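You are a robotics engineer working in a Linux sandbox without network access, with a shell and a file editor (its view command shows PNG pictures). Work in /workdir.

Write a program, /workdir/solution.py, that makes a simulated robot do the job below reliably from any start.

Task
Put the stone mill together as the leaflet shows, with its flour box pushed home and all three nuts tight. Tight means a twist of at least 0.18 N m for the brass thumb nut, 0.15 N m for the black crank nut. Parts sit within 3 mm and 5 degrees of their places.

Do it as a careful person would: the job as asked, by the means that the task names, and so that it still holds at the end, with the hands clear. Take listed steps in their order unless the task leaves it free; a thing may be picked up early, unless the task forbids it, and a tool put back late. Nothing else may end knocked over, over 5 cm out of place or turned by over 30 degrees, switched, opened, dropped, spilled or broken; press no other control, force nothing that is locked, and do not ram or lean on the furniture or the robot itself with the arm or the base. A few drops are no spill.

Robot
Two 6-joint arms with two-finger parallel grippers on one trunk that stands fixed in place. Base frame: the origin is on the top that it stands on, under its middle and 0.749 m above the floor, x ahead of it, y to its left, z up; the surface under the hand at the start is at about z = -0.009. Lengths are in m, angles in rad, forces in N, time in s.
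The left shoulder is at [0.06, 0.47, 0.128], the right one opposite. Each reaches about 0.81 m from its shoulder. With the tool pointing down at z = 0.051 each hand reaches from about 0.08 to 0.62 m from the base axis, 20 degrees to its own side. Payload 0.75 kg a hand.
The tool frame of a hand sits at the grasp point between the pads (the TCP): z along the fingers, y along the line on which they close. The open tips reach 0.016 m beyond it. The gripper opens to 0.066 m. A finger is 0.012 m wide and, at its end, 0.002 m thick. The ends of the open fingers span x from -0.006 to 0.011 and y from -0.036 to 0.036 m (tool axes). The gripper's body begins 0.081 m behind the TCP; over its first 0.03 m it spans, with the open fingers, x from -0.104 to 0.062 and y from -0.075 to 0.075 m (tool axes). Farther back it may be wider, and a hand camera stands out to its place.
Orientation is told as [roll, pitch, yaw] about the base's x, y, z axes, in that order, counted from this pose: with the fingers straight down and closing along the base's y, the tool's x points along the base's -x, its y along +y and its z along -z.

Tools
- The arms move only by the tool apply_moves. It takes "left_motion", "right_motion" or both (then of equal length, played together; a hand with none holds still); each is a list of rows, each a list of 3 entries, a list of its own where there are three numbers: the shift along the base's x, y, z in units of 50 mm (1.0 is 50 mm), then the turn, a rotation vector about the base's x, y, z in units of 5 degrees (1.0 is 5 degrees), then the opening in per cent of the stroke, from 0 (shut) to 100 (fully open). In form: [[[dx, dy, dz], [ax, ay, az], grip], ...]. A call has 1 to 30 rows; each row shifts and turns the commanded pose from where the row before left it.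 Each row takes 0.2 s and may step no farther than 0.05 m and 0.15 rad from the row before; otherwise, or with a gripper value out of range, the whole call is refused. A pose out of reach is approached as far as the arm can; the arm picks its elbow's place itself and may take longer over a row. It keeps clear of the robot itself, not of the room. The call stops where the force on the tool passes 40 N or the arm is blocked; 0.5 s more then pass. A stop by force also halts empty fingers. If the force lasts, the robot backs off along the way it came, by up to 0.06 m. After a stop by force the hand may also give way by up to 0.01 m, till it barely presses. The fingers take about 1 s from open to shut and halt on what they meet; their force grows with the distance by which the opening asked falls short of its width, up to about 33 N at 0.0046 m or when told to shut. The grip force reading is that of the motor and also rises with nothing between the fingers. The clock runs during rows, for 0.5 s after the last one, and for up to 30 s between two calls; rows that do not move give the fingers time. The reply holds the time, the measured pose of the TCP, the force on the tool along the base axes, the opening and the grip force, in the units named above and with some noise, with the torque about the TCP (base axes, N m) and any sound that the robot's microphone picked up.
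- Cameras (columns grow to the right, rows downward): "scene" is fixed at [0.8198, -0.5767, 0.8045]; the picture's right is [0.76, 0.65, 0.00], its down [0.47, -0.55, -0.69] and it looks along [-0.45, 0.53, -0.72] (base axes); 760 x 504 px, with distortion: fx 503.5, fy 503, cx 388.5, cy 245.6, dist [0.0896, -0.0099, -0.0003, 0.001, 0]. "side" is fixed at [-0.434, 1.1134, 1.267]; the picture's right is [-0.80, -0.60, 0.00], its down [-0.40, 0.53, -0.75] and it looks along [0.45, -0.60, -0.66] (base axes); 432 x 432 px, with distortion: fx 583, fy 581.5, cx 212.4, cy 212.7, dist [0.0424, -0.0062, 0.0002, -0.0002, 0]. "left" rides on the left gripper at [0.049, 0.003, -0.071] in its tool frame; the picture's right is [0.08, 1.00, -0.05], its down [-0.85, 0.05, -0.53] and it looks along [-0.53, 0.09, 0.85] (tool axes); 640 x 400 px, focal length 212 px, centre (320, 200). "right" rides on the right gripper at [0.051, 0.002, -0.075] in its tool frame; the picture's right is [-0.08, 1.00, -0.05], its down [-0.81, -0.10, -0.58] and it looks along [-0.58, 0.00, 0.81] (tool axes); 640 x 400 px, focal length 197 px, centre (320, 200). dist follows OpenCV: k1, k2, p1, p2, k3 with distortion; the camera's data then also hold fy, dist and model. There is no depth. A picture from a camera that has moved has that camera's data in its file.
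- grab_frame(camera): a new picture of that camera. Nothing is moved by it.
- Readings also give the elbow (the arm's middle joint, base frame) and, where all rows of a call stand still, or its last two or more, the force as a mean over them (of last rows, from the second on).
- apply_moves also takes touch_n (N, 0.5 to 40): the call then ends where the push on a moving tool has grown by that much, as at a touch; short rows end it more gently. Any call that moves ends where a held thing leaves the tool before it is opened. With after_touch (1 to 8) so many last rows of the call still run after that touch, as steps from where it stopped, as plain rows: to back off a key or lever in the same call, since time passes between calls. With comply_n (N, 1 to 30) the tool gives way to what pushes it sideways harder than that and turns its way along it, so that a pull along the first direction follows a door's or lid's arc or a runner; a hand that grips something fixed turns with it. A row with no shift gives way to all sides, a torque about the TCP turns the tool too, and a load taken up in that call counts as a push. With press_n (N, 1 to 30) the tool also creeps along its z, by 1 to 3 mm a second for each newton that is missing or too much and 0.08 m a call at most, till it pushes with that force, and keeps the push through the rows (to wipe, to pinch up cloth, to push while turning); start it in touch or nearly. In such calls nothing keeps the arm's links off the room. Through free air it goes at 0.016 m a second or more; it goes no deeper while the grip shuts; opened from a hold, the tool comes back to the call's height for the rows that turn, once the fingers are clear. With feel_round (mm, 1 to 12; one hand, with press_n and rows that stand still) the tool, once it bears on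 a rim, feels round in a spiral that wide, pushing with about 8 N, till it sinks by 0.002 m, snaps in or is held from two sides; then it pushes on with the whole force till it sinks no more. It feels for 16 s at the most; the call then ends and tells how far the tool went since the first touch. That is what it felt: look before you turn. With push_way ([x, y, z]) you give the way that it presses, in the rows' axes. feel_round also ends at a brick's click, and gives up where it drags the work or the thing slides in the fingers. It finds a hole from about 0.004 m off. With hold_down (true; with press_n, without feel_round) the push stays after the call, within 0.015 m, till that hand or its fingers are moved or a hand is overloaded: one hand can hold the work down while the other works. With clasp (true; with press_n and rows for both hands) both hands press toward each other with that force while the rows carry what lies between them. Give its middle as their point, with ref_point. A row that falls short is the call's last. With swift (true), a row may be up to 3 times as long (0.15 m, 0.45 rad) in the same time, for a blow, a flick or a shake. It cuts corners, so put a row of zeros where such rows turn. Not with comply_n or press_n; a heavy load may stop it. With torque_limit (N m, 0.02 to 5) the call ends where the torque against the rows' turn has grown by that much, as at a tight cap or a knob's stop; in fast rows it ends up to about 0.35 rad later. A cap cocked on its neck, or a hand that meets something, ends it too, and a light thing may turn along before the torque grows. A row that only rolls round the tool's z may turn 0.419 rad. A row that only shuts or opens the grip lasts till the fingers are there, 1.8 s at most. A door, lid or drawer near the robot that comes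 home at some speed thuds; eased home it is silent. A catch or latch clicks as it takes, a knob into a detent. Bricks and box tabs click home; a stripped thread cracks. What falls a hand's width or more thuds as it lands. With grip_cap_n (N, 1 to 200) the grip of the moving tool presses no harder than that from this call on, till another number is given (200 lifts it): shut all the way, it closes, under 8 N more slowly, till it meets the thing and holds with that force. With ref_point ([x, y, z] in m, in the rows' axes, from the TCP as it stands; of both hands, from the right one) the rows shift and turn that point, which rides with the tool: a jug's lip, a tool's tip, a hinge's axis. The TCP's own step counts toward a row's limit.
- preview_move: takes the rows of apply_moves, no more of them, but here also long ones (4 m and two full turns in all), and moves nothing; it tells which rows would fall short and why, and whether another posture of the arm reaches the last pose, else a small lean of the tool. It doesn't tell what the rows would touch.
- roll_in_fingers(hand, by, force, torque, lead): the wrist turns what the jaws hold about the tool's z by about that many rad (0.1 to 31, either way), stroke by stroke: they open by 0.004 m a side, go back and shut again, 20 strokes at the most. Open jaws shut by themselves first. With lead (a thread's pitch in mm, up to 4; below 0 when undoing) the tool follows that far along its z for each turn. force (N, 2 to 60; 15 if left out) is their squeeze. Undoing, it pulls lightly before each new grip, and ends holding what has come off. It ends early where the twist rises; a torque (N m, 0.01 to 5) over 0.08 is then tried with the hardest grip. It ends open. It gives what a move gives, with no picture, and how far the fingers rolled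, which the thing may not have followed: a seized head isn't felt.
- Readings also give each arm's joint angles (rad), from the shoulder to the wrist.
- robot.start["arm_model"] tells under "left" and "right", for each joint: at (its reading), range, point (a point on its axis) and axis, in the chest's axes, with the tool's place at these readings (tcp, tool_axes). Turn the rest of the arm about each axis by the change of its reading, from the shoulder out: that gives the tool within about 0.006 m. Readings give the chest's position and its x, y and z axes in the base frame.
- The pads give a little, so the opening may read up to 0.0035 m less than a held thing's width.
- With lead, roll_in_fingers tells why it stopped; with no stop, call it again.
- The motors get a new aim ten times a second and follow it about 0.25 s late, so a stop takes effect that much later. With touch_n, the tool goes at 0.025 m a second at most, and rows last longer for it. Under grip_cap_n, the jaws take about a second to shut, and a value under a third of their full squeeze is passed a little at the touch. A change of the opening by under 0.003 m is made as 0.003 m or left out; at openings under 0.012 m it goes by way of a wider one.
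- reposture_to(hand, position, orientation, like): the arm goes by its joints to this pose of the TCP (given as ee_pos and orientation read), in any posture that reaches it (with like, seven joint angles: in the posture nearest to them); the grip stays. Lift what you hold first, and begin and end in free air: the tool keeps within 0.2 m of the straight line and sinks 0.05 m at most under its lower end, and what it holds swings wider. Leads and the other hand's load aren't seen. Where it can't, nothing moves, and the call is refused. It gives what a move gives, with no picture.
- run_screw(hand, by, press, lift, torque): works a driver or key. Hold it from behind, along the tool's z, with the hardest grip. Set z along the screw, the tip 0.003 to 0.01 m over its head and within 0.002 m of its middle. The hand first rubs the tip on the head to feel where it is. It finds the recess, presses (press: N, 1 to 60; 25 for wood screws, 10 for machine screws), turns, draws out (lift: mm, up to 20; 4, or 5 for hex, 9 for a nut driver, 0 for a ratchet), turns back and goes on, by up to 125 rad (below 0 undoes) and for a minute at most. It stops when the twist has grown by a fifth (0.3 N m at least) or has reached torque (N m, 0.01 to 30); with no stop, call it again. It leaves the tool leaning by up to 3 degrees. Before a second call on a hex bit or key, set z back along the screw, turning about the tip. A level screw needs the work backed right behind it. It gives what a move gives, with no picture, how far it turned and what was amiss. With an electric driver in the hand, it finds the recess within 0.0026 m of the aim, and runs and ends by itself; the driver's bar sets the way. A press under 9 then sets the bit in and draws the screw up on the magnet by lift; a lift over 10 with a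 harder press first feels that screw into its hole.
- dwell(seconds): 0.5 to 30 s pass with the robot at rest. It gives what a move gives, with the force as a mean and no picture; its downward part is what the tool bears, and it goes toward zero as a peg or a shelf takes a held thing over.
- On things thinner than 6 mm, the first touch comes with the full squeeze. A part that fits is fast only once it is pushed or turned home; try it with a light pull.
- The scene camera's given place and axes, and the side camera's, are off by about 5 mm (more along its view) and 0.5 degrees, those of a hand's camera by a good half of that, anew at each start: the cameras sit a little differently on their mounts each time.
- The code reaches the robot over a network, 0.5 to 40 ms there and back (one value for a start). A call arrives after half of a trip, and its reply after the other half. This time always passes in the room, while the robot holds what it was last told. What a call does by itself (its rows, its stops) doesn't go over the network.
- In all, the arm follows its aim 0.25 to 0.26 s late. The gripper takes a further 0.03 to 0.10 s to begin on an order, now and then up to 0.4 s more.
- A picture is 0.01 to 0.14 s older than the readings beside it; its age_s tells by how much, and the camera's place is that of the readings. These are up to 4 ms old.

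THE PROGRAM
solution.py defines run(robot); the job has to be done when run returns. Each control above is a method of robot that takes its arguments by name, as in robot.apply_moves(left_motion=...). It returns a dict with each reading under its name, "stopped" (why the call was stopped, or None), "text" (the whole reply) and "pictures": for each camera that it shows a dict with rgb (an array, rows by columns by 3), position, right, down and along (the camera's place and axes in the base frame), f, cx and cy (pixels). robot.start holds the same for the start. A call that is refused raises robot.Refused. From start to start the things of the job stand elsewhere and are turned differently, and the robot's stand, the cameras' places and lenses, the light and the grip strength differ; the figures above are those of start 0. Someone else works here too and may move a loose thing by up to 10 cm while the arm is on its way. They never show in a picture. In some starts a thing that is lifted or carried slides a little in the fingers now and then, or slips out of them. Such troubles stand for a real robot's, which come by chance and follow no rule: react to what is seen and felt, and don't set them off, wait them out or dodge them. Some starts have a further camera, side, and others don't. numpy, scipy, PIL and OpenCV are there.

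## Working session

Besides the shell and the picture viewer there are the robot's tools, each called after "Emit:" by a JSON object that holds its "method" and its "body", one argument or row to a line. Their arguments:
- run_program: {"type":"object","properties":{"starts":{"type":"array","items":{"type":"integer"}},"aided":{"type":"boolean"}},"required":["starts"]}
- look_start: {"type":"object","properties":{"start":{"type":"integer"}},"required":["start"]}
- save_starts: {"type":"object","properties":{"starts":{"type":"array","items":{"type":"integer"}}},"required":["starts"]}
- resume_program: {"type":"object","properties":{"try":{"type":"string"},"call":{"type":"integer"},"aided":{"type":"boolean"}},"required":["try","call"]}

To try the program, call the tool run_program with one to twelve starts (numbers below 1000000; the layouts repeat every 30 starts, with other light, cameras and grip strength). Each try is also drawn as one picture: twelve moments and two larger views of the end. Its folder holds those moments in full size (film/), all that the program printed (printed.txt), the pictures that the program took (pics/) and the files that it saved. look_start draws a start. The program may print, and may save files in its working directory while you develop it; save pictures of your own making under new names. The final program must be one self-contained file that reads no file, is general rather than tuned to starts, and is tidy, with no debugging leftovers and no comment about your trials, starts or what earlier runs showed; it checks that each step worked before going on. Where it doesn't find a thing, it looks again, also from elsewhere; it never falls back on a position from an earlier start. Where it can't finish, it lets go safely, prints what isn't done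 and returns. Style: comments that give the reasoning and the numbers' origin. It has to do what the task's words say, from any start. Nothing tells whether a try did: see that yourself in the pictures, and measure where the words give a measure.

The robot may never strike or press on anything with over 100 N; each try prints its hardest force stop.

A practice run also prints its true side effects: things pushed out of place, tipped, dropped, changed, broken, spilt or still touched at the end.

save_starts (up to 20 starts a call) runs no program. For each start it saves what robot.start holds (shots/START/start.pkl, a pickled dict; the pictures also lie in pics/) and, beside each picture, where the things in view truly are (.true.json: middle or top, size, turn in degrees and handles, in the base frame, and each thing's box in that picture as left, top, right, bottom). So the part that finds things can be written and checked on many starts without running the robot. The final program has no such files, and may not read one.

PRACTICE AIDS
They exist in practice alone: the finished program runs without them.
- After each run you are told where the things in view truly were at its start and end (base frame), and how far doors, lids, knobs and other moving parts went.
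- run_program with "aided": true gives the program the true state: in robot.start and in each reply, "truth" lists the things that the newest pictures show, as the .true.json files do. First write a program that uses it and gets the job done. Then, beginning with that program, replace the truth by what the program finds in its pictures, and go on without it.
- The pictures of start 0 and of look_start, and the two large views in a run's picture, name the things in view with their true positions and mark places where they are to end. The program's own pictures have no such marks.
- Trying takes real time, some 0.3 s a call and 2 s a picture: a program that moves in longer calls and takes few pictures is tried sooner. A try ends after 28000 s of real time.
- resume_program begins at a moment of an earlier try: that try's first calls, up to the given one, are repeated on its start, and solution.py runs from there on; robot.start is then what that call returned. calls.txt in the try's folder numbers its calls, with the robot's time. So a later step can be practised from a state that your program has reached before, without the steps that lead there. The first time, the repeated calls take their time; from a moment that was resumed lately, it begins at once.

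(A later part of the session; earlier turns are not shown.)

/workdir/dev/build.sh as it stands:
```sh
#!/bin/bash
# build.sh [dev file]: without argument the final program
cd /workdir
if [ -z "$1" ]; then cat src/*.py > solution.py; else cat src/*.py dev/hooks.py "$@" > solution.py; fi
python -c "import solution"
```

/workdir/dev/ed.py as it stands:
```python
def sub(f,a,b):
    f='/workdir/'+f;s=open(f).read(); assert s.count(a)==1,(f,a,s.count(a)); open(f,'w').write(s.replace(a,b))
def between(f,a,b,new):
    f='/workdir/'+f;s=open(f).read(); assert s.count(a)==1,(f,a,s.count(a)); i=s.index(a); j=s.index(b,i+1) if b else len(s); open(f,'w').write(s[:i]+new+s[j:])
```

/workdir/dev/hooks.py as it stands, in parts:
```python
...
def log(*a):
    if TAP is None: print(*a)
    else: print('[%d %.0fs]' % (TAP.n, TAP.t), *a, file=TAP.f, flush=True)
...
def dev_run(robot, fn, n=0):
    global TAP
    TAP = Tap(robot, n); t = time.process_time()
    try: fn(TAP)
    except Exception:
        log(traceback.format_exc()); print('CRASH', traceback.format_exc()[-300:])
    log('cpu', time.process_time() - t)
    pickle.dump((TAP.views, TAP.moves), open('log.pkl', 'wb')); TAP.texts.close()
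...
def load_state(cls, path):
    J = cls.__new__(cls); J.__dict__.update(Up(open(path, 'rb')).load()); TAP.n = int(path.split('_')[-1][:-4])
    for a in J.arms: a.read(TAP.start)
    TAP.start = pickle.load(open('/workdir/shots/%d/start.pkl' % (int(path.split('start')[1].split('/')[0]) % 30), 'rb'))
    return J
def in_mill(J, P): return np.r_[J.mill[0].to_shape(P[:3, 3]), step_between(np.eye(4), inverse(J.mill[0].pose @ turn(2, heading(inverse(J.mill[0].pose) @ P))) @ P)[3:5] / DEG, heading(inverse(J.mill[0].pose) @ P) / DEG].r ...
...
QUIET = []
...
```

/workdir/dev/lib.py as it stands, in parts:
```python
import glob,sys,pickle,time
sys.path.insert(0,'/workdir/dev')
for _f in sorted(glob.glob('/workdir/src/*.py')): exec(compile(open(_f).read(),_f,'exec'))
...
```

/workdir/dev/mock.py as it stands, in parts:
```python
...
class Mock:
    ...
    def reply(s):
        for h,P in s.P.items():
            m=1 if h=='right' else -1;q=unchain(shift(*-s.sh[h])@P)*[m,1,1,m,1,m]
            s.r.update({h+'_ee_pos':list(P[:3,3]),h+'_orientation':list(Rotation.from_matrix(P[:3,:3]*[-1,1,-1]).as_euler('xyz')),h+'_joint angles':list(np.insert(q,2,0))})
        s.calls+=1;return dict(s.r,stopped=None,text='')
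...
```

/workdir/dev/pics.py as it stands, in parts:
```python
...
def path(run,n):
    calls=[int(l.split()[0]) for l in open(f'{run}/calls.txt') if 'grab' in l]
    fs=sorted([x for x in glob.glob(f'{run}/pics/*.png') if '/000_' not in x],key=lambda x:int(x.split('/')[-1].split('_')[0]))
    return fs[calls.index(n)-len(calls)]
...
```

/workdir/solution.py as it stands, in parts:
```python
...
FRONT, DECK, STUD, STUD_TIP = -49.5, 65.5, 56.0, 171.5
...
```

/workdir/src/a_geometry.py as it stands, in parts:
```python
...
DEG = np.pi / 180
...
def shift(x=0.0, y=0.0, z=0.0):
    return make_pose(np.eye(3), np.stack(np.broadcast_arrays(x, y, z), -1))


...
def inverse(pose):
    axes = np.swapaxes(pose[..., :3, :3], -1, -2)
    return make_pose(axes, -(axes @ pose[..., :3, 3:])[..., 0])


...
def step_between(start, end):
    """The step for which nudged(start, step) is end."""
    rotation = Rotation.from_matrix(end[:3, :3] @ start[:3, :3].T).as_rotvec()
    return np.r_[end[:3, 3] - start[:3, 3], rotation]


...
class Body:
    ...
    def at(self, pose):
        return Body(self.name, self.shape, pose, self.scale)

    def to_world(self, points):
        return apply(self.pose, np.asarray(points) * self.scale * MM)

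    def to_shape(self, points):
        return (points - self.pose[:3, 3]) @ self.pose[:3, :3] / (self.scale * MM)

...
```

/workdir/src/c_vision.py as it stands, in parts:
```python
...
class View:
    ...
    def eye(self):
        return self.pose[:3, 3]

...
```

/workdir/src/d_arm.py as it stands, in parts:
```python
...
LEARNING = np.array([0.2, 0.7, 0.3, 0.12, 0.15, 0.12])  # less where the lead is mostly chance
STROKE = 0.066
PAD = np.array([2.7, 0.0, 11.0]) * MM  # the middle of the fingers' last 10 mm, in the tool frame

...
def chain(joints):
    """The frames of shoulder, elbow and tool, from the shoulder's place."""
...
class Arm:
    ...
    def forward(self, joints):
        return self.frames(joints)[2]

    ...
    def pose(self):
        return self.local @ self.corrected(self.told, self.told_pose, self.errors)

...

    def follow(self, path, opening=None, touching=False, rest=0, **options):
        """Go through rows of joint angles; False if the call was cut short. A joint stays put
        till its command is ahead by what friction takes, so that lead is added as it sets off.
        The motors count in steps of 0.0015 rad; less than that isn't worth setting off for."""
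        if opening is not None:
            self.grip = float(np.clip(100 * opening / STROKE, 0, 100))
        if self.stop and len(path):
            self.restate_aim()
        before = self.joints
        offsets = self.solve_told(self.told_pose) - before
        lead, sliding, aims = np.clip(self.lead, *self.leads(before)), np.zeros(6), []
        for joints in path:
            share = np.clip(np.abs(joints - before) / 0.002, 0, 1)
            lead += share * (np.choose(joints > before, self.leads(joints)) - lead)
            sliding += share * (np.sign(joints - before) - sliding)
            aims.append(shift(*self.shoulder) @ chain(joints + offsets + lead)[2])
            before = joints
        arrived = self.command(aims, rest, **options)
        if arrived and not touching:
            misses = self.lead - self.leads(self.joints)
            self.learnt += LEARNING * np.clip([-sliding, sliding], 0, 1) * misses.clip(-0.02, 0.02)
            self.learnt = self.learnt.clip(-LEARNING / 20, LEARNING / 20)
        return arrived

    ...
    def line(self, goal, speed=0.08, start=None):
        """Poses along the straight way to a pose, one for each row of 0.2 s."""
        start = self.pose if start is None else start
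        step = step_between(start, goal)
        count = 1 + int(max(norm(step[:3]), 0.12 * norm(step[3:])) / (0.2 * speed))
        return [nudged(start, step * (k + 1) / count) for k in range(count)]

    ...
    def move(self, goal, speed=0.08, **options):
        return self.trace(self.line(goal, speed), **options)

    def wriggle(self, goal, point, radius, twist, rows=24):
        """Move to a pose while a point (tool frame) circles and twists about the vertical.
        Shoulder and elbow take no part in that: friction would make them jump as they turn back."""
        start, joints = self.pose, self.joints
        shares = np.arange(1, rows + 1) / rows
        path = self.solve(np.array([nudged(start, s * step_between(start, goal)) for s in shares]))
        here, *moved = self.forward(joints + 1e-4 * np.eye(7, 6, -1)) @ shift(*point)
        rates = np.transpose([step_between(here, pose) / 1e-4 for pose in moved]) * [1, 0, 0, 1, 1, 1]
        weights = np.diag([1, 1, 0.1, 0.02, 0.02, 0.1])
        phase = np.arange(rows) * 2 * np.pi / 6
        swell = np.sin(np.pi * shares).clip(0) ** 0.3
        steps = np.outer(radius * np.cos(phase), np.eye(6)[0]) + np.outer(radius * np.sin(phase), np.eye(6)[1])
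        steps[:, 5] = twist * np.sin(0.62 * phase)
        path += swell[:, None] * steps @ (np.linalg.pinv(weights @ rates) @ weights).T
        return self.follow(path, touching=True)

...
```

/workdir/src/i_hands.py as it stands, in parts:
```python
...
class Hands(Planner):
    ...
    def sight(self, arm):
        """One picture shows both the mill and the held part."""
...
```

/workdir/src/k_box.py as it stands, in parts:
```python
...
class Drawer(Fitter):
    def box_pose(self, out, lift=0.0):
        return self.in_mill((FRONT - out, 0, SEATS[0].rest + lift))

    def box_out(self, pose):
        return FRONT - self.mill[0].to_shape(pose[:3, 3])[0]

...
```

```bash
cd /workdir; cat > /tmp/e.py <<'E'
import sys; sys.path.insert(0,'/workdir/dev')
from ed import *
sub('src/d_arm.py',"STROKE = 0.066\n","STIFFNESS = np.array([165, 165, 165, 70, 70, 14])  # N m a radian, from a blocked tool's readings\nSTROKE = 0.066\n")
sub('src/d_arm.py',"touching=False, rest=0, **options):\n        \"\"\"Go through","touching=False, rest=0, torques=0.0, **options):\n        \"\"\"Go through")
sub('src/d_arm.py',"chain(joints + offsets + lead)[2])","chain(joints + offsets + lead + torques / STIFFNESS)[2])")
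sub('src/d_arm.py','''        here, *moved = self.forward(joints + 1e-4 * np.eye(7, 6, -1)) @ shift(*point)
        rates = np.transpose([step_between(here, pose) / 1e-4 for pose in moved]) * [1, 0, 0, 1, 1, 1]
''','''        rates = self.rates(point) * [1, 0, 0, 1, 1, 1]
''')
sub('src/d_arm.py',"        start, joints = self.pose, self.joints\n","        start = self.pose\n")
sub('src/d_arm.py','''    def wriggle(self''','''    def rates(self, point):
        """How a point (tool frame) shifts and turns with each joint: 6 x 6."""
        here, *moved = self.forward(self.joints + 1e-4 * np.eye(7, 6, -1)) @ shift(*point)
        return np.transpose([step_between(here, pose) / 1e-4 for pose in moved])

    def push(self, goal, point, force):
        """Move against a force that is expected at a point. The arm is softer across its reach
        than along it, so merely aiming farther would push askew and tip the wrist."""
        return self.move(goal, 0.005, touching=True, torques=force @ self.rates(point)[:3])

    def wriggle(self''')
E
python /tmp/e.py; cat > dev/x_box.py <<'E'
LIMIT = 900
def main(tap):
    J = load_state(Job, '/workdir/runs/025_start122/state_231.pkl'); arm = J.arms[0]
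    def show(tag):
        QUIET.append(1); J.sight(arm); QUIET.pop(); P = arm.pose @ arm.held.pose
        log('X', tag, in_mill(J, P), 'nose', J.mill[0].to_shape(arm.held.at(P).to_world([92, 0, 0])).round(1) - [FRONT, 0, 0], np.round(arm.reply['left_wrist_force']))
    def push(f, way=1):
        out = J.box_out(arm.pose @ arm.held.pose)
        arm.push(J.box_pose(out - 3 * way, 0.8) @ inverse(arm.held.pose), arm.held.to_world([92, 0, 19]), way * f * J.mill[0].pose[:3, 0]); show('%d' % (way * f))
        return J.box_out(arm.pose @ arm.held.pose)
    arm.wriggle(J.box_pose(87.3, 0.8) @ inverse(arm.held.pose), arm.held.pose[:3, 3], 0.0015, 0.7 * DEG, 12); show('wr')
    for f in (0, 2, 4, 6, 8, 10, 12, 14, 16, 18, 20, 22, 24, 26):
        if push(f) < 65: break
    for f in (0, 0, 2, 4, 6, 8, 10, 12, 14, 16, 18, 20, 22, 24, 26):
        if push(f) < 45: break
    for f in (0, 0, 2, 4, 6, 8, 10, 12, 14, 16, 18, 20, 22, 24, 26):
        if push(f, -1) > 75: break
def run(robot): dev_run(robot, main)
E
dev/build.sh dev/x_box.py
```

```text
(no output)
```

Emit:
{"method": "resume_program", "body": {
  "try": "025_start122",
  "call": 231,
  "aided": true
}}

```text
start 122: the program ran to its end; ended at 549 s after 72 calls; force stops 0; side effects: mill drawer is still touched; picture: runs/026_start122/film.png
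truly, at the start (base frame, m): flour box middle [0.402, 0.196, 0.015], turned 17.0 degrees; brass bush middle [0.299, 0.053, 0.008], turned -144.0 degrees; grey bed stone middle [0.141, -0.046, 0.004], turned 80.0 degrees; steel spindle middle [0.453, -0.29, 0.072], turned -166.0 degrees; beige runner stone middle [0.246, -0.031, 0.005], turned 67.0 degrees; stone casing middle [0.198, 0.24, 0.017], turned -132.0 degrees; wooden hopper middle [0.506, -0.138, 0.017], turned -69.0 degrees; black pillar middle [0.444, 0.09, 0.017], turned 168.0 degrees; black pillar middle [0.36, 0.308, 0.017], turned 130.0 degrees; green bridge middle [0.293, -0.322, 0.001], turned 30.0 degrees; orange crank middle [0.152, -0.608, 0.021], turned 78.0 degrees; brass thumb nut middle [0.43, -0.468, 0.003], turned 170.0 degrees; brass thumb nut middle [0.239, -0.155, 0.003], turned 10.0 degrees; black crank nut middle [0.246, -0.493, 0.005], turned 174.0 degrees; spindle block middle [0.453, -0.29, 0.009], turned -104.0 degrees; leaflet middle [0.609, 0.192, 0.123], turned -90.0 degrees
truly, at the end (base frame, m): flour box middle [0.226, -0.117, 0.022], turned -89.0 degrees; brass bush middle [0.299, 0.053, 0.008], turned -144.0 degrees; grey bed stone middle [0.264, -0.418, 0.004], turned 76.0 degrees; steel spindle middle [0.453, -0.29, 0.072], turned -166.0 degrees; beige runner stone middle [0.246, -0.031, 0.005], turned 67.0 degrees; stone casing middle [0.198, 0.24, 0.017], turned -132.0 degrees; wooden hopper middle [0.506, -0.138, 0.017], turned -69.0 degrees; black pillar middle [0.444, 0.09, 0.017], turned 168.0 degrees; black pillar middle [0.36, 0.308, 0.017], turned 130.0 degrees; green bridge middle [0.293, -0.322, 0.001], turned 30.0 degrees; orange crank middle [0.152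, -0.608, 0.021], turned 78.0 degrees; brass thumb nut middle [0.43, -0.468, 0.003], turned 170.0 degrees; brass thumb nut middle [0.193, -0.316, 0.003], turned 130.0 degrees; black crank nut middle [0.246, -0.493, 0.005], turned 174.0 degrees; spindle block middle [0.453, -0.29, 0.009], turned -104.0 degrees
```

```bash
cd /workdir; grep -E "\] X|STOP|SOUND|Trace|Error" runs/026_start122/out.log | cut -c1-140
```

```text
[233 487s] X wr [-135.7    0.9    8.    -0.1    0.1    0.1] nose [5.8 1.  7.8] [-2.  6.  0.]
[235 489s] X 0 [-133.9    1.6    8.2    0.     0.1   -0.5] nose [7.6 0.8 8. ] [-6. 22. -3.]
[237 491s] X 2 [-133.8    1.3    8.2    0.1    0.1   -0.4] nose [7.7 0.7 8. ] [-9. 23. -2.]
[239 492s] X 4 [-133.8    1.1    8.4    0.1    0.2   -0.3] nose [7.7 0.7 8. ] [-12.  22.  -2.]
[241 494s] X 6 [-133.3   -0.9    9.    -0.2    0.6    0.3] nose [ 8.2 -0.4  8. ] [-9.  3.  3.]
[243 496s] X 8 [-133.4   -0.7    9.    -0.2    0.6    0.2] nose [ 8.1 -0.3  8. ] [-13.  12.   0.]
[245 497s] X 10 [-133.2   -1.3    9.1   -0.2    0.6    0.5] nose [ 8.3 -0.5  8.1] [-15.   9.   1.]
[247 499s] X 12 [-132.2   -1.9    9.1   -0.5    0.5    0.7] nose [ 9.3 -0.7  8.2] [-17.  14.  -1.]
[249 501s] X 14 [-131.4   -1.5   10.1   -0.2    1.     0.5] nose [10.1 -0.7  8.5] [-15.  -2.   4.]
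[251 503s] X 16 [-127.2   -1.3    8.6   -0.1    0.1    0.4] nose [14.3 -0.7  8.4] [-12. -14.   0.]
[253 505s] X 18 [-119.    -1.     7.5   -0.6   -0.8    0.1] nose [22.4 -0.9  8.7] [-12. -20.  -3.]
[255 507s] X 20 [-111.2   -0.8    9.2   -0.5    0.1    0.1] nose [30.3 -0.7  9.1] [-25.  22.  -3.]
[257 508s] X 0 [-111.4   -0.5    9.3   -0.4    0.5   -0.3] nose [30.1 -1.1  8.5] [-4. 10.  0.]
[259 510s] X 0 [-111.3   -0.5    9.1   -0.4    0.3   -0.3] nose [30.2 -0.9  8.7] [-6. 14. -1.]
[261 512s] X 2 [-111.    -0.5    9.2   -0.5   -0.    -0.1] nose [30.5 -0.7  9.2] [-10.  22.  -1.]
[263 514s] X 4 [-111.3   -0.6    9.    -0.3    0.4   -0.3] nose [30.2 -1.   8.3] [-10.  14.  -2.]
[265 516s] X 6 [-111.3   -0.4    9.    -0.4    0.3   -0.3] nose [30.2 -0.9  8.6] [-12.  13.  -2.]
[267 517s] X 8 [-111.1   -0.5    9.2   -0.5    0.    -0.1] nose [30.4 -0.7  9.1] [-16.  22.  -4.]
[269 519s] X 10 [-111.1   -0.5    9.2   -0.5    0.    -0.1] nose [30.4 -0.7  9.2] [-19.  23.  -2.]
[271 520s] X 12 [-111.2   -0.5    9.2   -0.4    0.3   -0.2] nose [30.3 -0.8  8.8] [-20.  24.  -2.]
[273 522s] X 14 [-110.9   -0.7    9.    -0.4    0.5   -0.2] nose [30.6 -1.   8.1] [-22.  23.  -3.]
[275 524s] X 16 [-109.5   -0.8    9.    -0.3    0.4    0.1] nose [32.  -0.7  8.4] [-18.   2.   2.]
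[277 526s] X 18 [-105.8   -0.1   10.1   -0.9   -1.8    0.4] nose [35.7  0.5 13. ] [-25.  22.  -4.]
[279 528s] X 20 [-94.3  -0.3   9.9  -0.3   0.   -0. ] nose [47.2 -0.3  9.8] [-24.  19.  -2.]
[281 530s] X 0 [-94.3  -0.1   9.4  -0.3  -0.2  -0.2] nose [47.2 -0.4  9.8] [-0.  4.  2.]
[283 532s] X 0 [-94.3  -0.    9.3  -0.3  -0.3  -0.2] nose [47.2 -0.4  9.7] [-1.  4.  1.]
[285 533s] X -2 [-94.3  -0.1   9.3  -0.4  -0.4  -0.2] nose [47.2 -0.3 10. ] [ 2.  8. -1.]
[287 535s] X -4 [-94.4  -0.    8.8  -0.4  -0.5  -0.4] nose [47.1 -0.6  9.6] [-0. 17. -3.]
[289 536s] X -6 [-94.5   0.1   8.6  -0.4  -0.5  -0.5] nose [47.  -0.7  9.3] [11. -9.  3.]
[291 538s] X -8 [-94.9   1.3   7.9  -0.4  -0.9  -1.1] nose [46.6 -0.4  9.3] [ 5. 18. -4.]
[293 540s] X -10 [-95.4   1.6   7.4  -0.3  -1.   -1.3] nose [46.  -0.5  8.9] [ 6. 20. -3.]
[295 542s] X -12 [-97.4   1.7   7.5  -0.4  -0.6  -1.6] nose [44.1 -0.9  8.5] [ 6. 21. -3.]
[297 544s] X -14 [-102.4    1.8    7.2   -0.1   -0.4   -1.6] nose [39.1 -0.8  7.9] [10. 16. -2.]
[299 546s] X -16 [-111.9    1.6    6.9    0.4   -0.4   -1.2] nose [29.6 -0.3  7.5] [ 8. 21. -4.]
[301 548s] X -18 [-124.3   -0.4    5.4   -0.4   -1.1   -0.4] nose [17.2 -1.1  7.2] [ 21. -19.  -4.]
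[303 549s] X -20 [-140.2    1.7    5.5   -0.1   -1.8   -1. ] nose [1.3 0.  8.3] [12. 11. -1.]
```

```bash
cd /workdir && wc -l src/*.py dev/*.py && cat src/a_geometry.py src/b_parts.py
```

```text
   237 src/a_geometry.py
   142 src/b_parts.py
   242 src/c_vision.py
   340 src/d_arm.py
   197 src/e_bench.py
   156 src/f_mill.py
   201 src/g_survey.py
   156 src/h_plans.py
   153 src/i_hands.py
   159 src/j_fit.py
    71 src/k_box.py
   137 src/l_nuts.py
   198 src/m_job.py
    23 dev/closeups.py
    24 dev/cover.py
    22 dev/cover2.py
    42 dev/det.py
     8 dev/det2.py
     7 dev/det3.py
    37 dev/dry.py
     9 dev/dry2.py
     4 dev/dry3.py
     4 dev/ed.py
    31 dev/errmodel.py
    21 dev/errmodel2.py
     8 dev/far.py
    19 dev/fitbase.py
    23 dev/fitbase2.py
    25 dev/fitbase3.py
    24 dev/fitfing.py
    22 dev/fitparts.py
    20 dev/grip.py
    27 dev/head0.py
   190 dev/hooks.py
    25 dev/kin.py
     5 dev/leadplot.py
   145 dev/lib.py
     9 dev/mem.py
    21 dev/mock.py
    18 dev/mont.py
    21 dev/pics.py
    27 dev/plantest.py
    12 dev/play.py
    12 dev/play2.py
    50 dev/shapes.py
    16 dev/spottest.py
    21 dev/stats.py
    14 dev/stiff.py
     9 dev/stroketest.py
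    10 dev/stuck.py
     9 dev/t.py
    10 dev/tab.py
    10 dev/truth.py
    18 dev/x_box.py
    36 dev/x_job.py
    11 dev/x_noise.py
    16 dev/x_one.py
    17 dev/x_survey.py
    41 dev/x_two.py
    35 dev/x_views.py
  3597 total
import contextlib
import functools
import itertools

import cv2
import numpy as np
from scipy import ndimage
from scipy.optimize import least_squares, linear_sum_assignment
from scipy.sparse.csgraph import dijkstra
from scipy.spatial.transform import Rotation

MM = 0.001
DEG = np.pi / 180
UP = np.array([0.0, 0.0, 1.0])


# ======================================================================================
# Poses (4 x 4 matrices) and solids
# ======================================================================================

def make_pose(axes, origin):
    """This and the next four also work on stacks of poses."""
    pose = np.zeros(np.broadcast_shapes(np.shape(axes)[:-2], np.shape(origin)[:-1]) + (4, 4))
    pose[..., :3, :3], pose[..., :3, 3], pose[..., 3, 3] = axes, origin, 1
    return pose


def shift(x=0.0, y=0.0, z=0.0):
    return make_pose(np.eye(3), np.stack(np.broadcast_arrays(x, y, z), -1))


def turn(axis, angle):
    """Rotation about the x (0), y (1) or z (2) axis."""
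    i, j = (axis + 1) % 3, (axis + 2) % 3
    pose = np.tile(np.eye(4), np.shape(angle) + (1, 1))
    pose[..., i, i] = pose[..., j, j] = np.cos(angle)
    pose[..., j, i], pose[..., i, j] = np.sin(angle), -np.sin(angle)
    return pose


def inverse(pose):
    axes = np.swapaxes(pose[..., :3, :3], -1, -2)
    return make_pose(axes, -(axes @ pose[..., :3, 3:])[..., 0])


def apply(pose, points):
    origin = pose[..., None, :3, 3] if np.ndim(points) > 1 else pose[..., :3, 3]
    return np.asarray(points) @ np.swapaxes(pose[..., :3, :3], -1, -2) + origin


def combinations(*choices):
    """Flat arrays that hold every combination of the choices."""
    return [values.ravel() for values in np.meshgrid(*choices, indexing="ij")]


def nudged(pose, step):
    """The pose shifted by step[:3] and turned about its own origin by step[3:] (base axes)."""
    axes = cv2.Rodrigues(np.array(step[3:], float))[0] @ pose[:3, :3]
    return make_pose(axes, pose[:3, 3] + step[:3])


def step_between(start, end):
    """The step for which nudged(start, step) is end."""
    rotation = Rotation.from_matrix(end[:3, :3] @ start[:3, :3].T).as_rotvec()
    return np.r_[end[:3, 3] - start[:3, 3], rotation]


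def heading(pose):
    return np.arctan2(pose[..., 1, 0] - pose[..., 0, 1], pose[..., 0, 0] + pose[..., 1, 1])


def lean(pose):
    return np.arccos(np.clip(pose[..., 2, 2], -1, 1))


def wrap(angle, period=2 * np.pi):
    return (angle + period / 2) % period - period / 2


def norm(vectors):
    return np.linalg.norm(vectors, axis=-1)


def unit(vectors):
    return vectors / np.maximum(norm(vectors), 1e-12)[..., None]


def outline(circles, sides):
    """Corners of the convex outline round circles (x, y, r), listed anticlockwise."""
    circles = np.array(circles, float)
    if len(circles) == 1:
        arcs = [np.arange(sides) * 2 * np.pi / sides]
    else:
        gap = np.roll(circles, -1, 0) - circles
        leave = np.arctan2(gap[:, 1], gap[:, 0]) - np.arccos(-gap[:, 2] / norm(gap[:, :2]))
        spans = (leave - np.roll(leave, 1)) % (2 * np.pi)
        arcs = [np.linspace(end - span, end, 2 + int(span * sides / 7) if r else 1)
                for end, span, r in zip(leave, spans, circles[:, 2])]
    return np.vstack([[x, y] + r * np.c_[np.cos(a), np.sin(a)]
                      for (x, y, r), a in zip(circles, arcs)])


def disc(radius, x=0.0, y=0.0):
    return [(x, y, radius)]


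def oblong(x0, x1, y0, y1, r=0.0):
    return [(x1 - r, y0 + r, r), (x1 - r, y1 - r, r), (x0 + r, y1 - r, r), (x0 + r, y0 + r, r)]


def square(half, r=0.0):
    return oblong(-half, half, -half, half, r)


class Prism:
    """A convex piece between an outline at z0 and the same (or a top) outline at z1."""

    def __init__(self, circles, z0, z1, top=None, sides=24, frame=np.eye(4)):
        low, high = outline(circles, sides), outline(top or circles, sides)
        n = len(low)
        self.corners = apply(frame, np.r_[np.c_[low, [z0] * n], np.c_[high, [z1] * n]])
        low, high = self.corners[:n], self.corners[n:]
        walls = unit(np.cross(np.roll(low, -1, 0) - low, high - low))
        self.normals = np.vstack([walls, -frame[:3, 2], frame[:3, 2]])
        self.offsets = np.sum(self.normals * np.vstack([low, low[0], high[0]]), 1)
        self.middle = self.corners.mean(0)
        self.radius = norm(self.corners - self.middle).max()
        i, j = np.arange(n), (np.arange(n) + 1) % n
        # One row an edge: its two corners, then its two faces.
        self.edges = np.vstack([np.c_[i, j, i, [n] * n], np.c_[i + n, j + n, i, [n + 1] * n],
                                np.c_[j, j + n, i, j]])

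    def distance(self, points):
        """Below 0 inside. Outside: to the farthest face's plane, then along it to the face."""
        heights = points @ self.normals.T - self.offsets
        face, height = heights.argmax(-1), heights.max(-1)
        cosines = self.normals @ self.normals.T
        sines = np.sqrt(np.maximum(1 - cosines ** 2, 1e-4))
        aside = ((heights - height[..., None] * cosines[face]) / sines[face]).max(-1)
        return np.where(height > 0, np.hypot(height, aside), height)

    def crossing(self, eye, rays):
        """Where the rays enter and leave the piece, as shares of their length."""
        slope = rays @ self.normals.T
        share = (self.offsets - self.normals @ eye) / np.where(slope == 0, 1e-12, slope)
        return (np.where(slope < 0, share, 0).max(1).clip(0, None),
                np.where(slope >= 0, share, 1).min(1).clip(None, 1))


def rod(radius, z0, z1, x=0.0, y=0.0, top=None, **options):
    """An upright cylinder, or a cone if its top has another radius."""
    options.setdefault("sides", 16 if radius < 9 else 24 if radius < 20 else 40)
    return Prism(disc(radius, x, y), z0, z1, top=top and disc(top, x, y), **options)


class Shape:
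    """Convex pieces less convex holes, in mm, with points along all edges that can show."""

    def __init__(self, pieces, holes=(), spacing=1.0):
        self.pieces, self.holes = list(pieces), list(holes)
        self.corners = np.vstack([piece.corners for piece in self.pieces])
        self.low, self.high = self.corners.min(0), self.corners.max(0)
        self.middle = (self.low + self.high) / 2
        self.radius = norm(self.corners - self.middle).max()
        rows = []
        for prism in self.pieces + self.holes:
            a, b = prism.corners[prism.edges[:, 0]], prism.corners[prism.edges[:, 1]]
            count = np.ceil(norm(b - a) / spacing).astype(int).clip(1, None)
            k = np.repeat(np.arange(len(a)), count)
            share = np.concatenate([(np.arange(c) + 0.5) / c for c in count])[:, None]
            rows.append(np.hstack([a[k] + share * (b - a)[k], (b - a)[k] / count[k, None],
                                   prism.normals[prism.edges[k, 2]],
                                   prism.normals[prism.edges[k, 3]]]))
        rows = np.vstack(rows)
        rows = rows[np.abs(self.distance(rows[:, :3])) < 0.05]
        # A small ring round an edge lies half inside the solid where the surface is smooth;
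        # such an edge shows only as an outline. Clearly more or less than half is a crease.
        across = np.cross(unit(rows[:, 3:6]), rows[:, 6:9])
        inside = sum(self.distance(rows[:, :3] + 0.3 * (np.cos(a) * across
                                                        + np.sin(a) * rows[:, 6:9])) < 0
                     for a in (np.arange(12) + 0.5) * np.pi / 6)
        keep = (inside > 0) & (inside < 12)
        self.points, self.tangents, self.face_a, self.face_b = np.hsplit(rows[keep], 4)
        self.crease = np.abs(inside[keep] - 6) >= 2

    def distance(self, points):
        distance = np.min([piece.distance(points) for piece in self.pieces], 0)
        for hole in self.holes:
            distance = np.maximum(distance, -hole.distance(points))
        return distance

    def hides(self, eye, points):
        """Which points have more than 0.7 mm of this solid between them and the eye."""
        rays = points - eye
        hidden = np.zeros(len(points), bool)
        for piece in self.pieces:
            near = np.flatnonzero(~hidden & (norm(np.cross(unit(rays), piece.middle - eye))
                                             < piece.radius))
            enter, leave = piece.crossing(eye, rays[near])
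            near, enter, leave = (values[leave > enter] for values in (near, enter, leave))
            if len(near):
                solid = leave - enter
                for hole in self.holes:
                    start, end = hole.crossing(eye, rays[near])
                    solid -= (np.minimum(end, leave) - np.maximum(start, enter)).clip(0, None)
                hidden[near] = solid * norm(rays[near]) > 0.7
        return hidden


class Body:
    """A shape at a pose; scale is the thing's size over the shape's."""

    def __init__(self, name, shape, pose, scale=1.0):
        self.name, self.shape, self.pose, self.scale = name, shape, pose, scale

    def at(self, pose):
        return Body(self.name, self.shape, pose, self.scale)

    def to_world(self, points):
        return apply(self.pose, np.asarray(points) * self.scale * MM)

    def to_shape(self, points):
        return (points - self.pose[:3, 3]) @ self.pose[:3, :3] / (self.scale * MM)

    @property
    def middle(self):
        return self.to_world(self.shape.middle)

    @property
    def radius(self):
        return self.shape.radius * self.scale * MM

    def distance(self, points):
        return self.shape.distance(self.to_shape(points)) * self.scale * MM

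    def hides(self, eye, points):
        return self.shape.hides(self.to_shape(eye), self.to_shape(points))


# ======================================================================================
# The mill's parts and the leaflet's order
# ======================================================================================
# Sizes are in mm, measured by fitting these solids to close pictures. A mill is some percent
# larger or smaller as a whole; that scale is measured on its base.

MAST = Shape([rod(52, -10, 25), rod(25, 25, 900)], spacing=100)
ARM_FOOT = Shape([Prism(oblong(-180, 100, -100, 100), -10, 12), rod(70, 12, 75), rod(55, 75, 165)], spacing=100)
LEAFLET = Shape([Prism(oblong(-210, 210, -96, 96), 0, 265, top=oblong(-210, 210, 48, 96))],
                spacing=20)  # with its stand
SHEET_FRAME = shift(0, -95, 1.4) @ turn(0, 61.1 * DEG)
SHEET = Shape([Prism(oblong(-210, 210, 0, 300), -2, 0, frame=SHEET_FRAME)], spacing=4)


def bore(radius, z0, z1, x=0.0, y=0.0, top=None):
    return rod(radius, z0 - 0.01, z1 + 0.01, x, y, top)


def pair(make, radius, z0, z1, y):
    return [make(radius, z0, z1, 0, -y), make(radius, z0, z1, 0, y)]


# The mill's frame: under the middle of the base, the studs along y, the box's opening at -x.
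FRONT, DECK, STUD, STUD_TIP = -49.5, 65.5, 56.0, 171.5
BASE = Shape([Prism(oblong(-52.2, 57.1, -76.1, 76.1, 4.5), 49.7, DECK, sides=12),
              Prism(oblong(-55.2, 59.9, -100, 100, 8.3), 0, 7.5, sides=16),
              Prism(oblong(FRONT, 54.8, -73.9, 73.9), 7.5, 49.7),
              *pair(rod, 3.95, DECK, 169.5, STUD), *pair(rod, 3.1, 169.5, STUD_TIP, STUD),
              *pair(rod, 2.65, DECK, DECK + 7, 20.1)],
             [bore(10.3, DECK - 12, DECK), Prism(oblong(FRONT - 0.01, 46, -41.5, 41.5), 7.5, 49.7)],
             spacing=1.5)
KNOB = shift(z=22) @ turn(1, -np.pi / 2)
SHAPES = {
    "box": Shape([Prism(oblong(0, 92, -40, 40), 0, 38.5), Prism(oblong(-8, 0, -47, 47), 0, 40),
                  rod(3, 8, 20, frame=KNOB), rod(8.7, 20, 30.3, frame=KNOB)],
                 [Prism(oblong(4.2, 87.8, -35.8, 35.8), 4.8, 38.51)], spacing=1.5),
    "bush": Shape([rod(10, 0, 22.1), rod(10, 22.1, 24, top=9.2)],
                  [bore(5.2, 3, 22.4), bore(5.2, 22.4, 24, top=6.8)]),
    "bed": Shape([rod(29, 0, 16)], [bore(10.55, 0, 16), *pair(bore, 3.25, 0, 16, 20)]),
    "spindle": Shape([rod(4.9, 0, 22), Prism(square(5.2), 22, 43), rod(4.9, 43, 129),
                      Prism(square(3.35), 129, 141), rod(2.8, 141, 148.4)], spacing=0.7),
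    "runner": Shape([rod(29, 0, 19)],
                    [Prism(square(5.6), -0.01, 19.01), *pair(bore, 3.65, 0, 19, 13.5)]),
    "casing": Shape([rod(39.8, 0, 44), Prism([(0, -STUD, 12), (0, STUD, 12)], 0, 44)],
                    [bore(33.1, 0, 44), *pair(bore, 4.65, 0, 44, STUD)]),
    "hopper": Shape([rod(37.2, 7.5, 43, top=42), rod(30.1, 0, 7.5)],
                    [bore(35.2, 21.3, 43, top=36.8), rod(16.9, 2.5, 21.3, top=35.2, sides=40),
                     rod(16.9, -0.01, 2.51, sides=40)]),
    "pillar": Shape([rod(10, 0, 44)], [bore(5.1, 0, 44)]),
    "bridge": Shape([Prism([(0, -STUD, 11.8), (0, 0, 14), (0, STUD, 11.8), (0, 0, 14)], 0, 10)],
                    [bore(5.75, 0, 10), *pair(bore, 4.85, 0, 10, STUD)]),
    "thumb nut": Shape([rod(12.7, 4, 15), rod(8.3, 0, 4)], [bore(4.2, 0, 15)]),
    "crank": Shape([Prism([(0, 0, 12), (78, 0, 9)], 0, 12), rod(5.85, 12, 31, 78, top=11.4, sides=24),
                    rod(11.4, 31, 46, 78, top=12), rod(12, 46, 52, 78, top=8)],
                   [Prism(square(3.7), -0.01, 12.01)]),
    "crank nut": Shape([rod(12.5, 3.5, 15), rod(12.5, 15, 18.5, top=11), rod(7.5, 0, 3.5)],
                       [bore(3.2, 0, 12)]),
    "block": Shape([Prism(square(30, 4), 0, 26, sides=12)], [bore(5.6, 4, 26)], spacing=1.5),
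}
# How many equal looks a part has in a full turn; 24 stands for round.
LOOKS = {"box": 1, "crank": 1, "bed": 2, "casing": 2, "bridge": 2, "runner": 2, "spindle": 4,
         "block": 4, "bush": 24, "hopper": 24, "pillar": 24, "thumb nut": 24, "crank nut": 24}
MATERIALS = {"pillar": 1, "crank nut": 1, "bridge": 2, "bed": 3, "runner": 3, "spindle": 3}
STONES = ("bed", "runner")
TURNING = ("spindle", "runner", "crank", "crank nut")
# How else than upright a part can come to lie after a fall, where that makes a difference.
SIDE, HEAD = turn(1, 90 * DEG), turn(1, 180 * DEG)
TOPPLED = {"bush": [SIDE, HEAD], "thumb nut": [SIDE, HEAD], "crank nut": [SIDE, HEAD],
           "pillar": [SIDE], "spindle": [SIDE], "hopper": [turn(1, 82 * DEG), HEAD],
           "crank": [turn(0, 88 * DEG), turn(0, -88 * DEG)]}


def laid_down(name, scale, axes=np.eye(4)):
    """A part that is turned like axes and lies on z = 0 with its middle over the origin."""
    part = Body(name, SHAPES[name], axes, scale)
    lowest = part.to_world(part.shape.corners)[:, 2].min()
    return part.at(shift(*-part.middle[:2], -lowest) @ axes)


def ways_to_lie(name, scale):
    upright = [] if name == "spindle" else [np.eye(4)]  # it stands only in its block
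    return [laid_down(name, scale, axes) for axes in upright + TOPPLED.get(name, [])]


class Hold:
    """A way to hold a part: the pads' middle, the width between them, the turns of all that
    about an upright axis (at 0 the fingers close along the part's y), the leans of the wall
    held, and what it costs where the part hangs less steadily from it."""

    def __init__(self, point, width, turns=range(0, 180, 15), slants=(0,), cost=0.0, axis=0.0):
        self.point, self.width, self.turns, self.slants = point, width, turns, slants
        self.cost, self.axis = cost, axis


RELAY_ONLY = 6  # the cost of a hold that is good enough only for shifting a part on the table
BY_KNOB = [Hold((-25, 0, 22), 17.4, [0], range(-45, 46, 15))]
BY_HANDLE = [Hold((0, 0, 39), 23.5, [-15, 0, 15], axis=78)]
HOLDS = {
    "box": [Hold((0, 1.9, 33), 12.2, [90]), Hold((0, -89.9, 32), 4.2, [90], cost=2),
            *(Hold((x, y, 32), 4.2, [0], cost=1) for x in (30, 50) for y in (-37.9, 37.9))],
    "bush": [Hold((0, 0, 19), 20), Hold((0, 0, 10), 20, cost=RELAY_ONLY)],
    "bed": [Hold((0, 0, 9), 58)],
    "spindle": [Hold((0, 0, 115), 9.8)],
    "runner": [Hold((0, 0, 11), 58)],
    "casing": [Hold((0, 36.45, 39), 6.7, [90, 270]), Hold((51, 0, 30), 24, [90, 270], cost=1),
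               Hold((0, 36.45, 39), 6.7, [65, 115, 245, 295], cost=0.3)],
    "hopper": [Hold((0, 38.4, 33), 4.6, range(0, 360, 15), [-6]),
               Hold((0, 38.9, 39), 5, range(0, 360, 15), [-6], cost=0.5),
               Hold((0, 23.5, 1), 13.2, range(0, 360, 30), cost=RELAY_ONLY)],
    "pillar": [Hold((0, 0, 35), 20)],
    "bridge": [Hold((0, 0, 7), 28, [90]), Hold((28, 0, 7), 25.8, [90, 270], cost=3)],
    "thumb nut": [Hold((0, 0, 10), 26)],
    "crank": [Hold((28, 0, 7.5), 22, [0]), Hold((0, 0, 39), 23.5, cost=RELAY_ONLY, axis=78)],
    "crank nut": [Hold((0, 0, 11), 25)],
}


class Seat:
    """A part's place in the mill's frame. Its gates are the heights at which its foot meets
    something that it has to slide over or into; those above the studs are on the spindle."""

    def __init__(self, name, place, gates, yaw=0.0):
        self.name, self.place, self.gates, self.yaw = name, place, gates, yaw
        self.screwed = name.endswith("nut")
        self.rest = gates[0] - 2 if self.screwed else place[2]  # where it comes to lie by itself


FOOT = 56.5  # of the spindle
SPINDLE_TIP = FOOT + 148.4
SEATS = [Seat("box", (FRONT, 0, 7.5), []), Seat("bush", (0, 0, DECK - 12), [DECK]),
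         Seat("bed", (0, 0, DECK), [DECK + 12]), Seat("spindle", (0, 0, FOOT), [DECK + 12]),
         Seat("runner", (0, 0, DECK + 16), [SPINDLE_TIP, FOOT + 141, FOOT + 129, FOOT + 43]),
         Seat("casing", (0, 0, DECK), [STUD_TIP, 158, DECK + 35]),
         Seat("hopper", (0, 0, DECK + 36.5), [DECK + 44]),
         *(Seat("pillar", (0, y, DECK + 44), [STUD_TIP]) for y in (-STUD, STUD)),
         Seat("bridge", (0, 0, DECK + 88), [SPINDLE_TIP, FOOT + 141, FOOT + 129, STUD_TIP]),
         *(Seat("thumb nut", (0, y, DECK + 98), [STUD_TIP]) for y in (-STUD, STUD)),
         Seat("crank", (0, 0, FOOT + 129), [SPINDLE_TIP, FOOT + 141], -np.pi / 2),
         Seat("crank nut", (0, 0, FOOT + 141), [SPINDLE_TIP])]
LANE = Shape([Prism(oblong(FRONT - 150, FRONT, -58, 58), 0, 60)], spacing=100)
```

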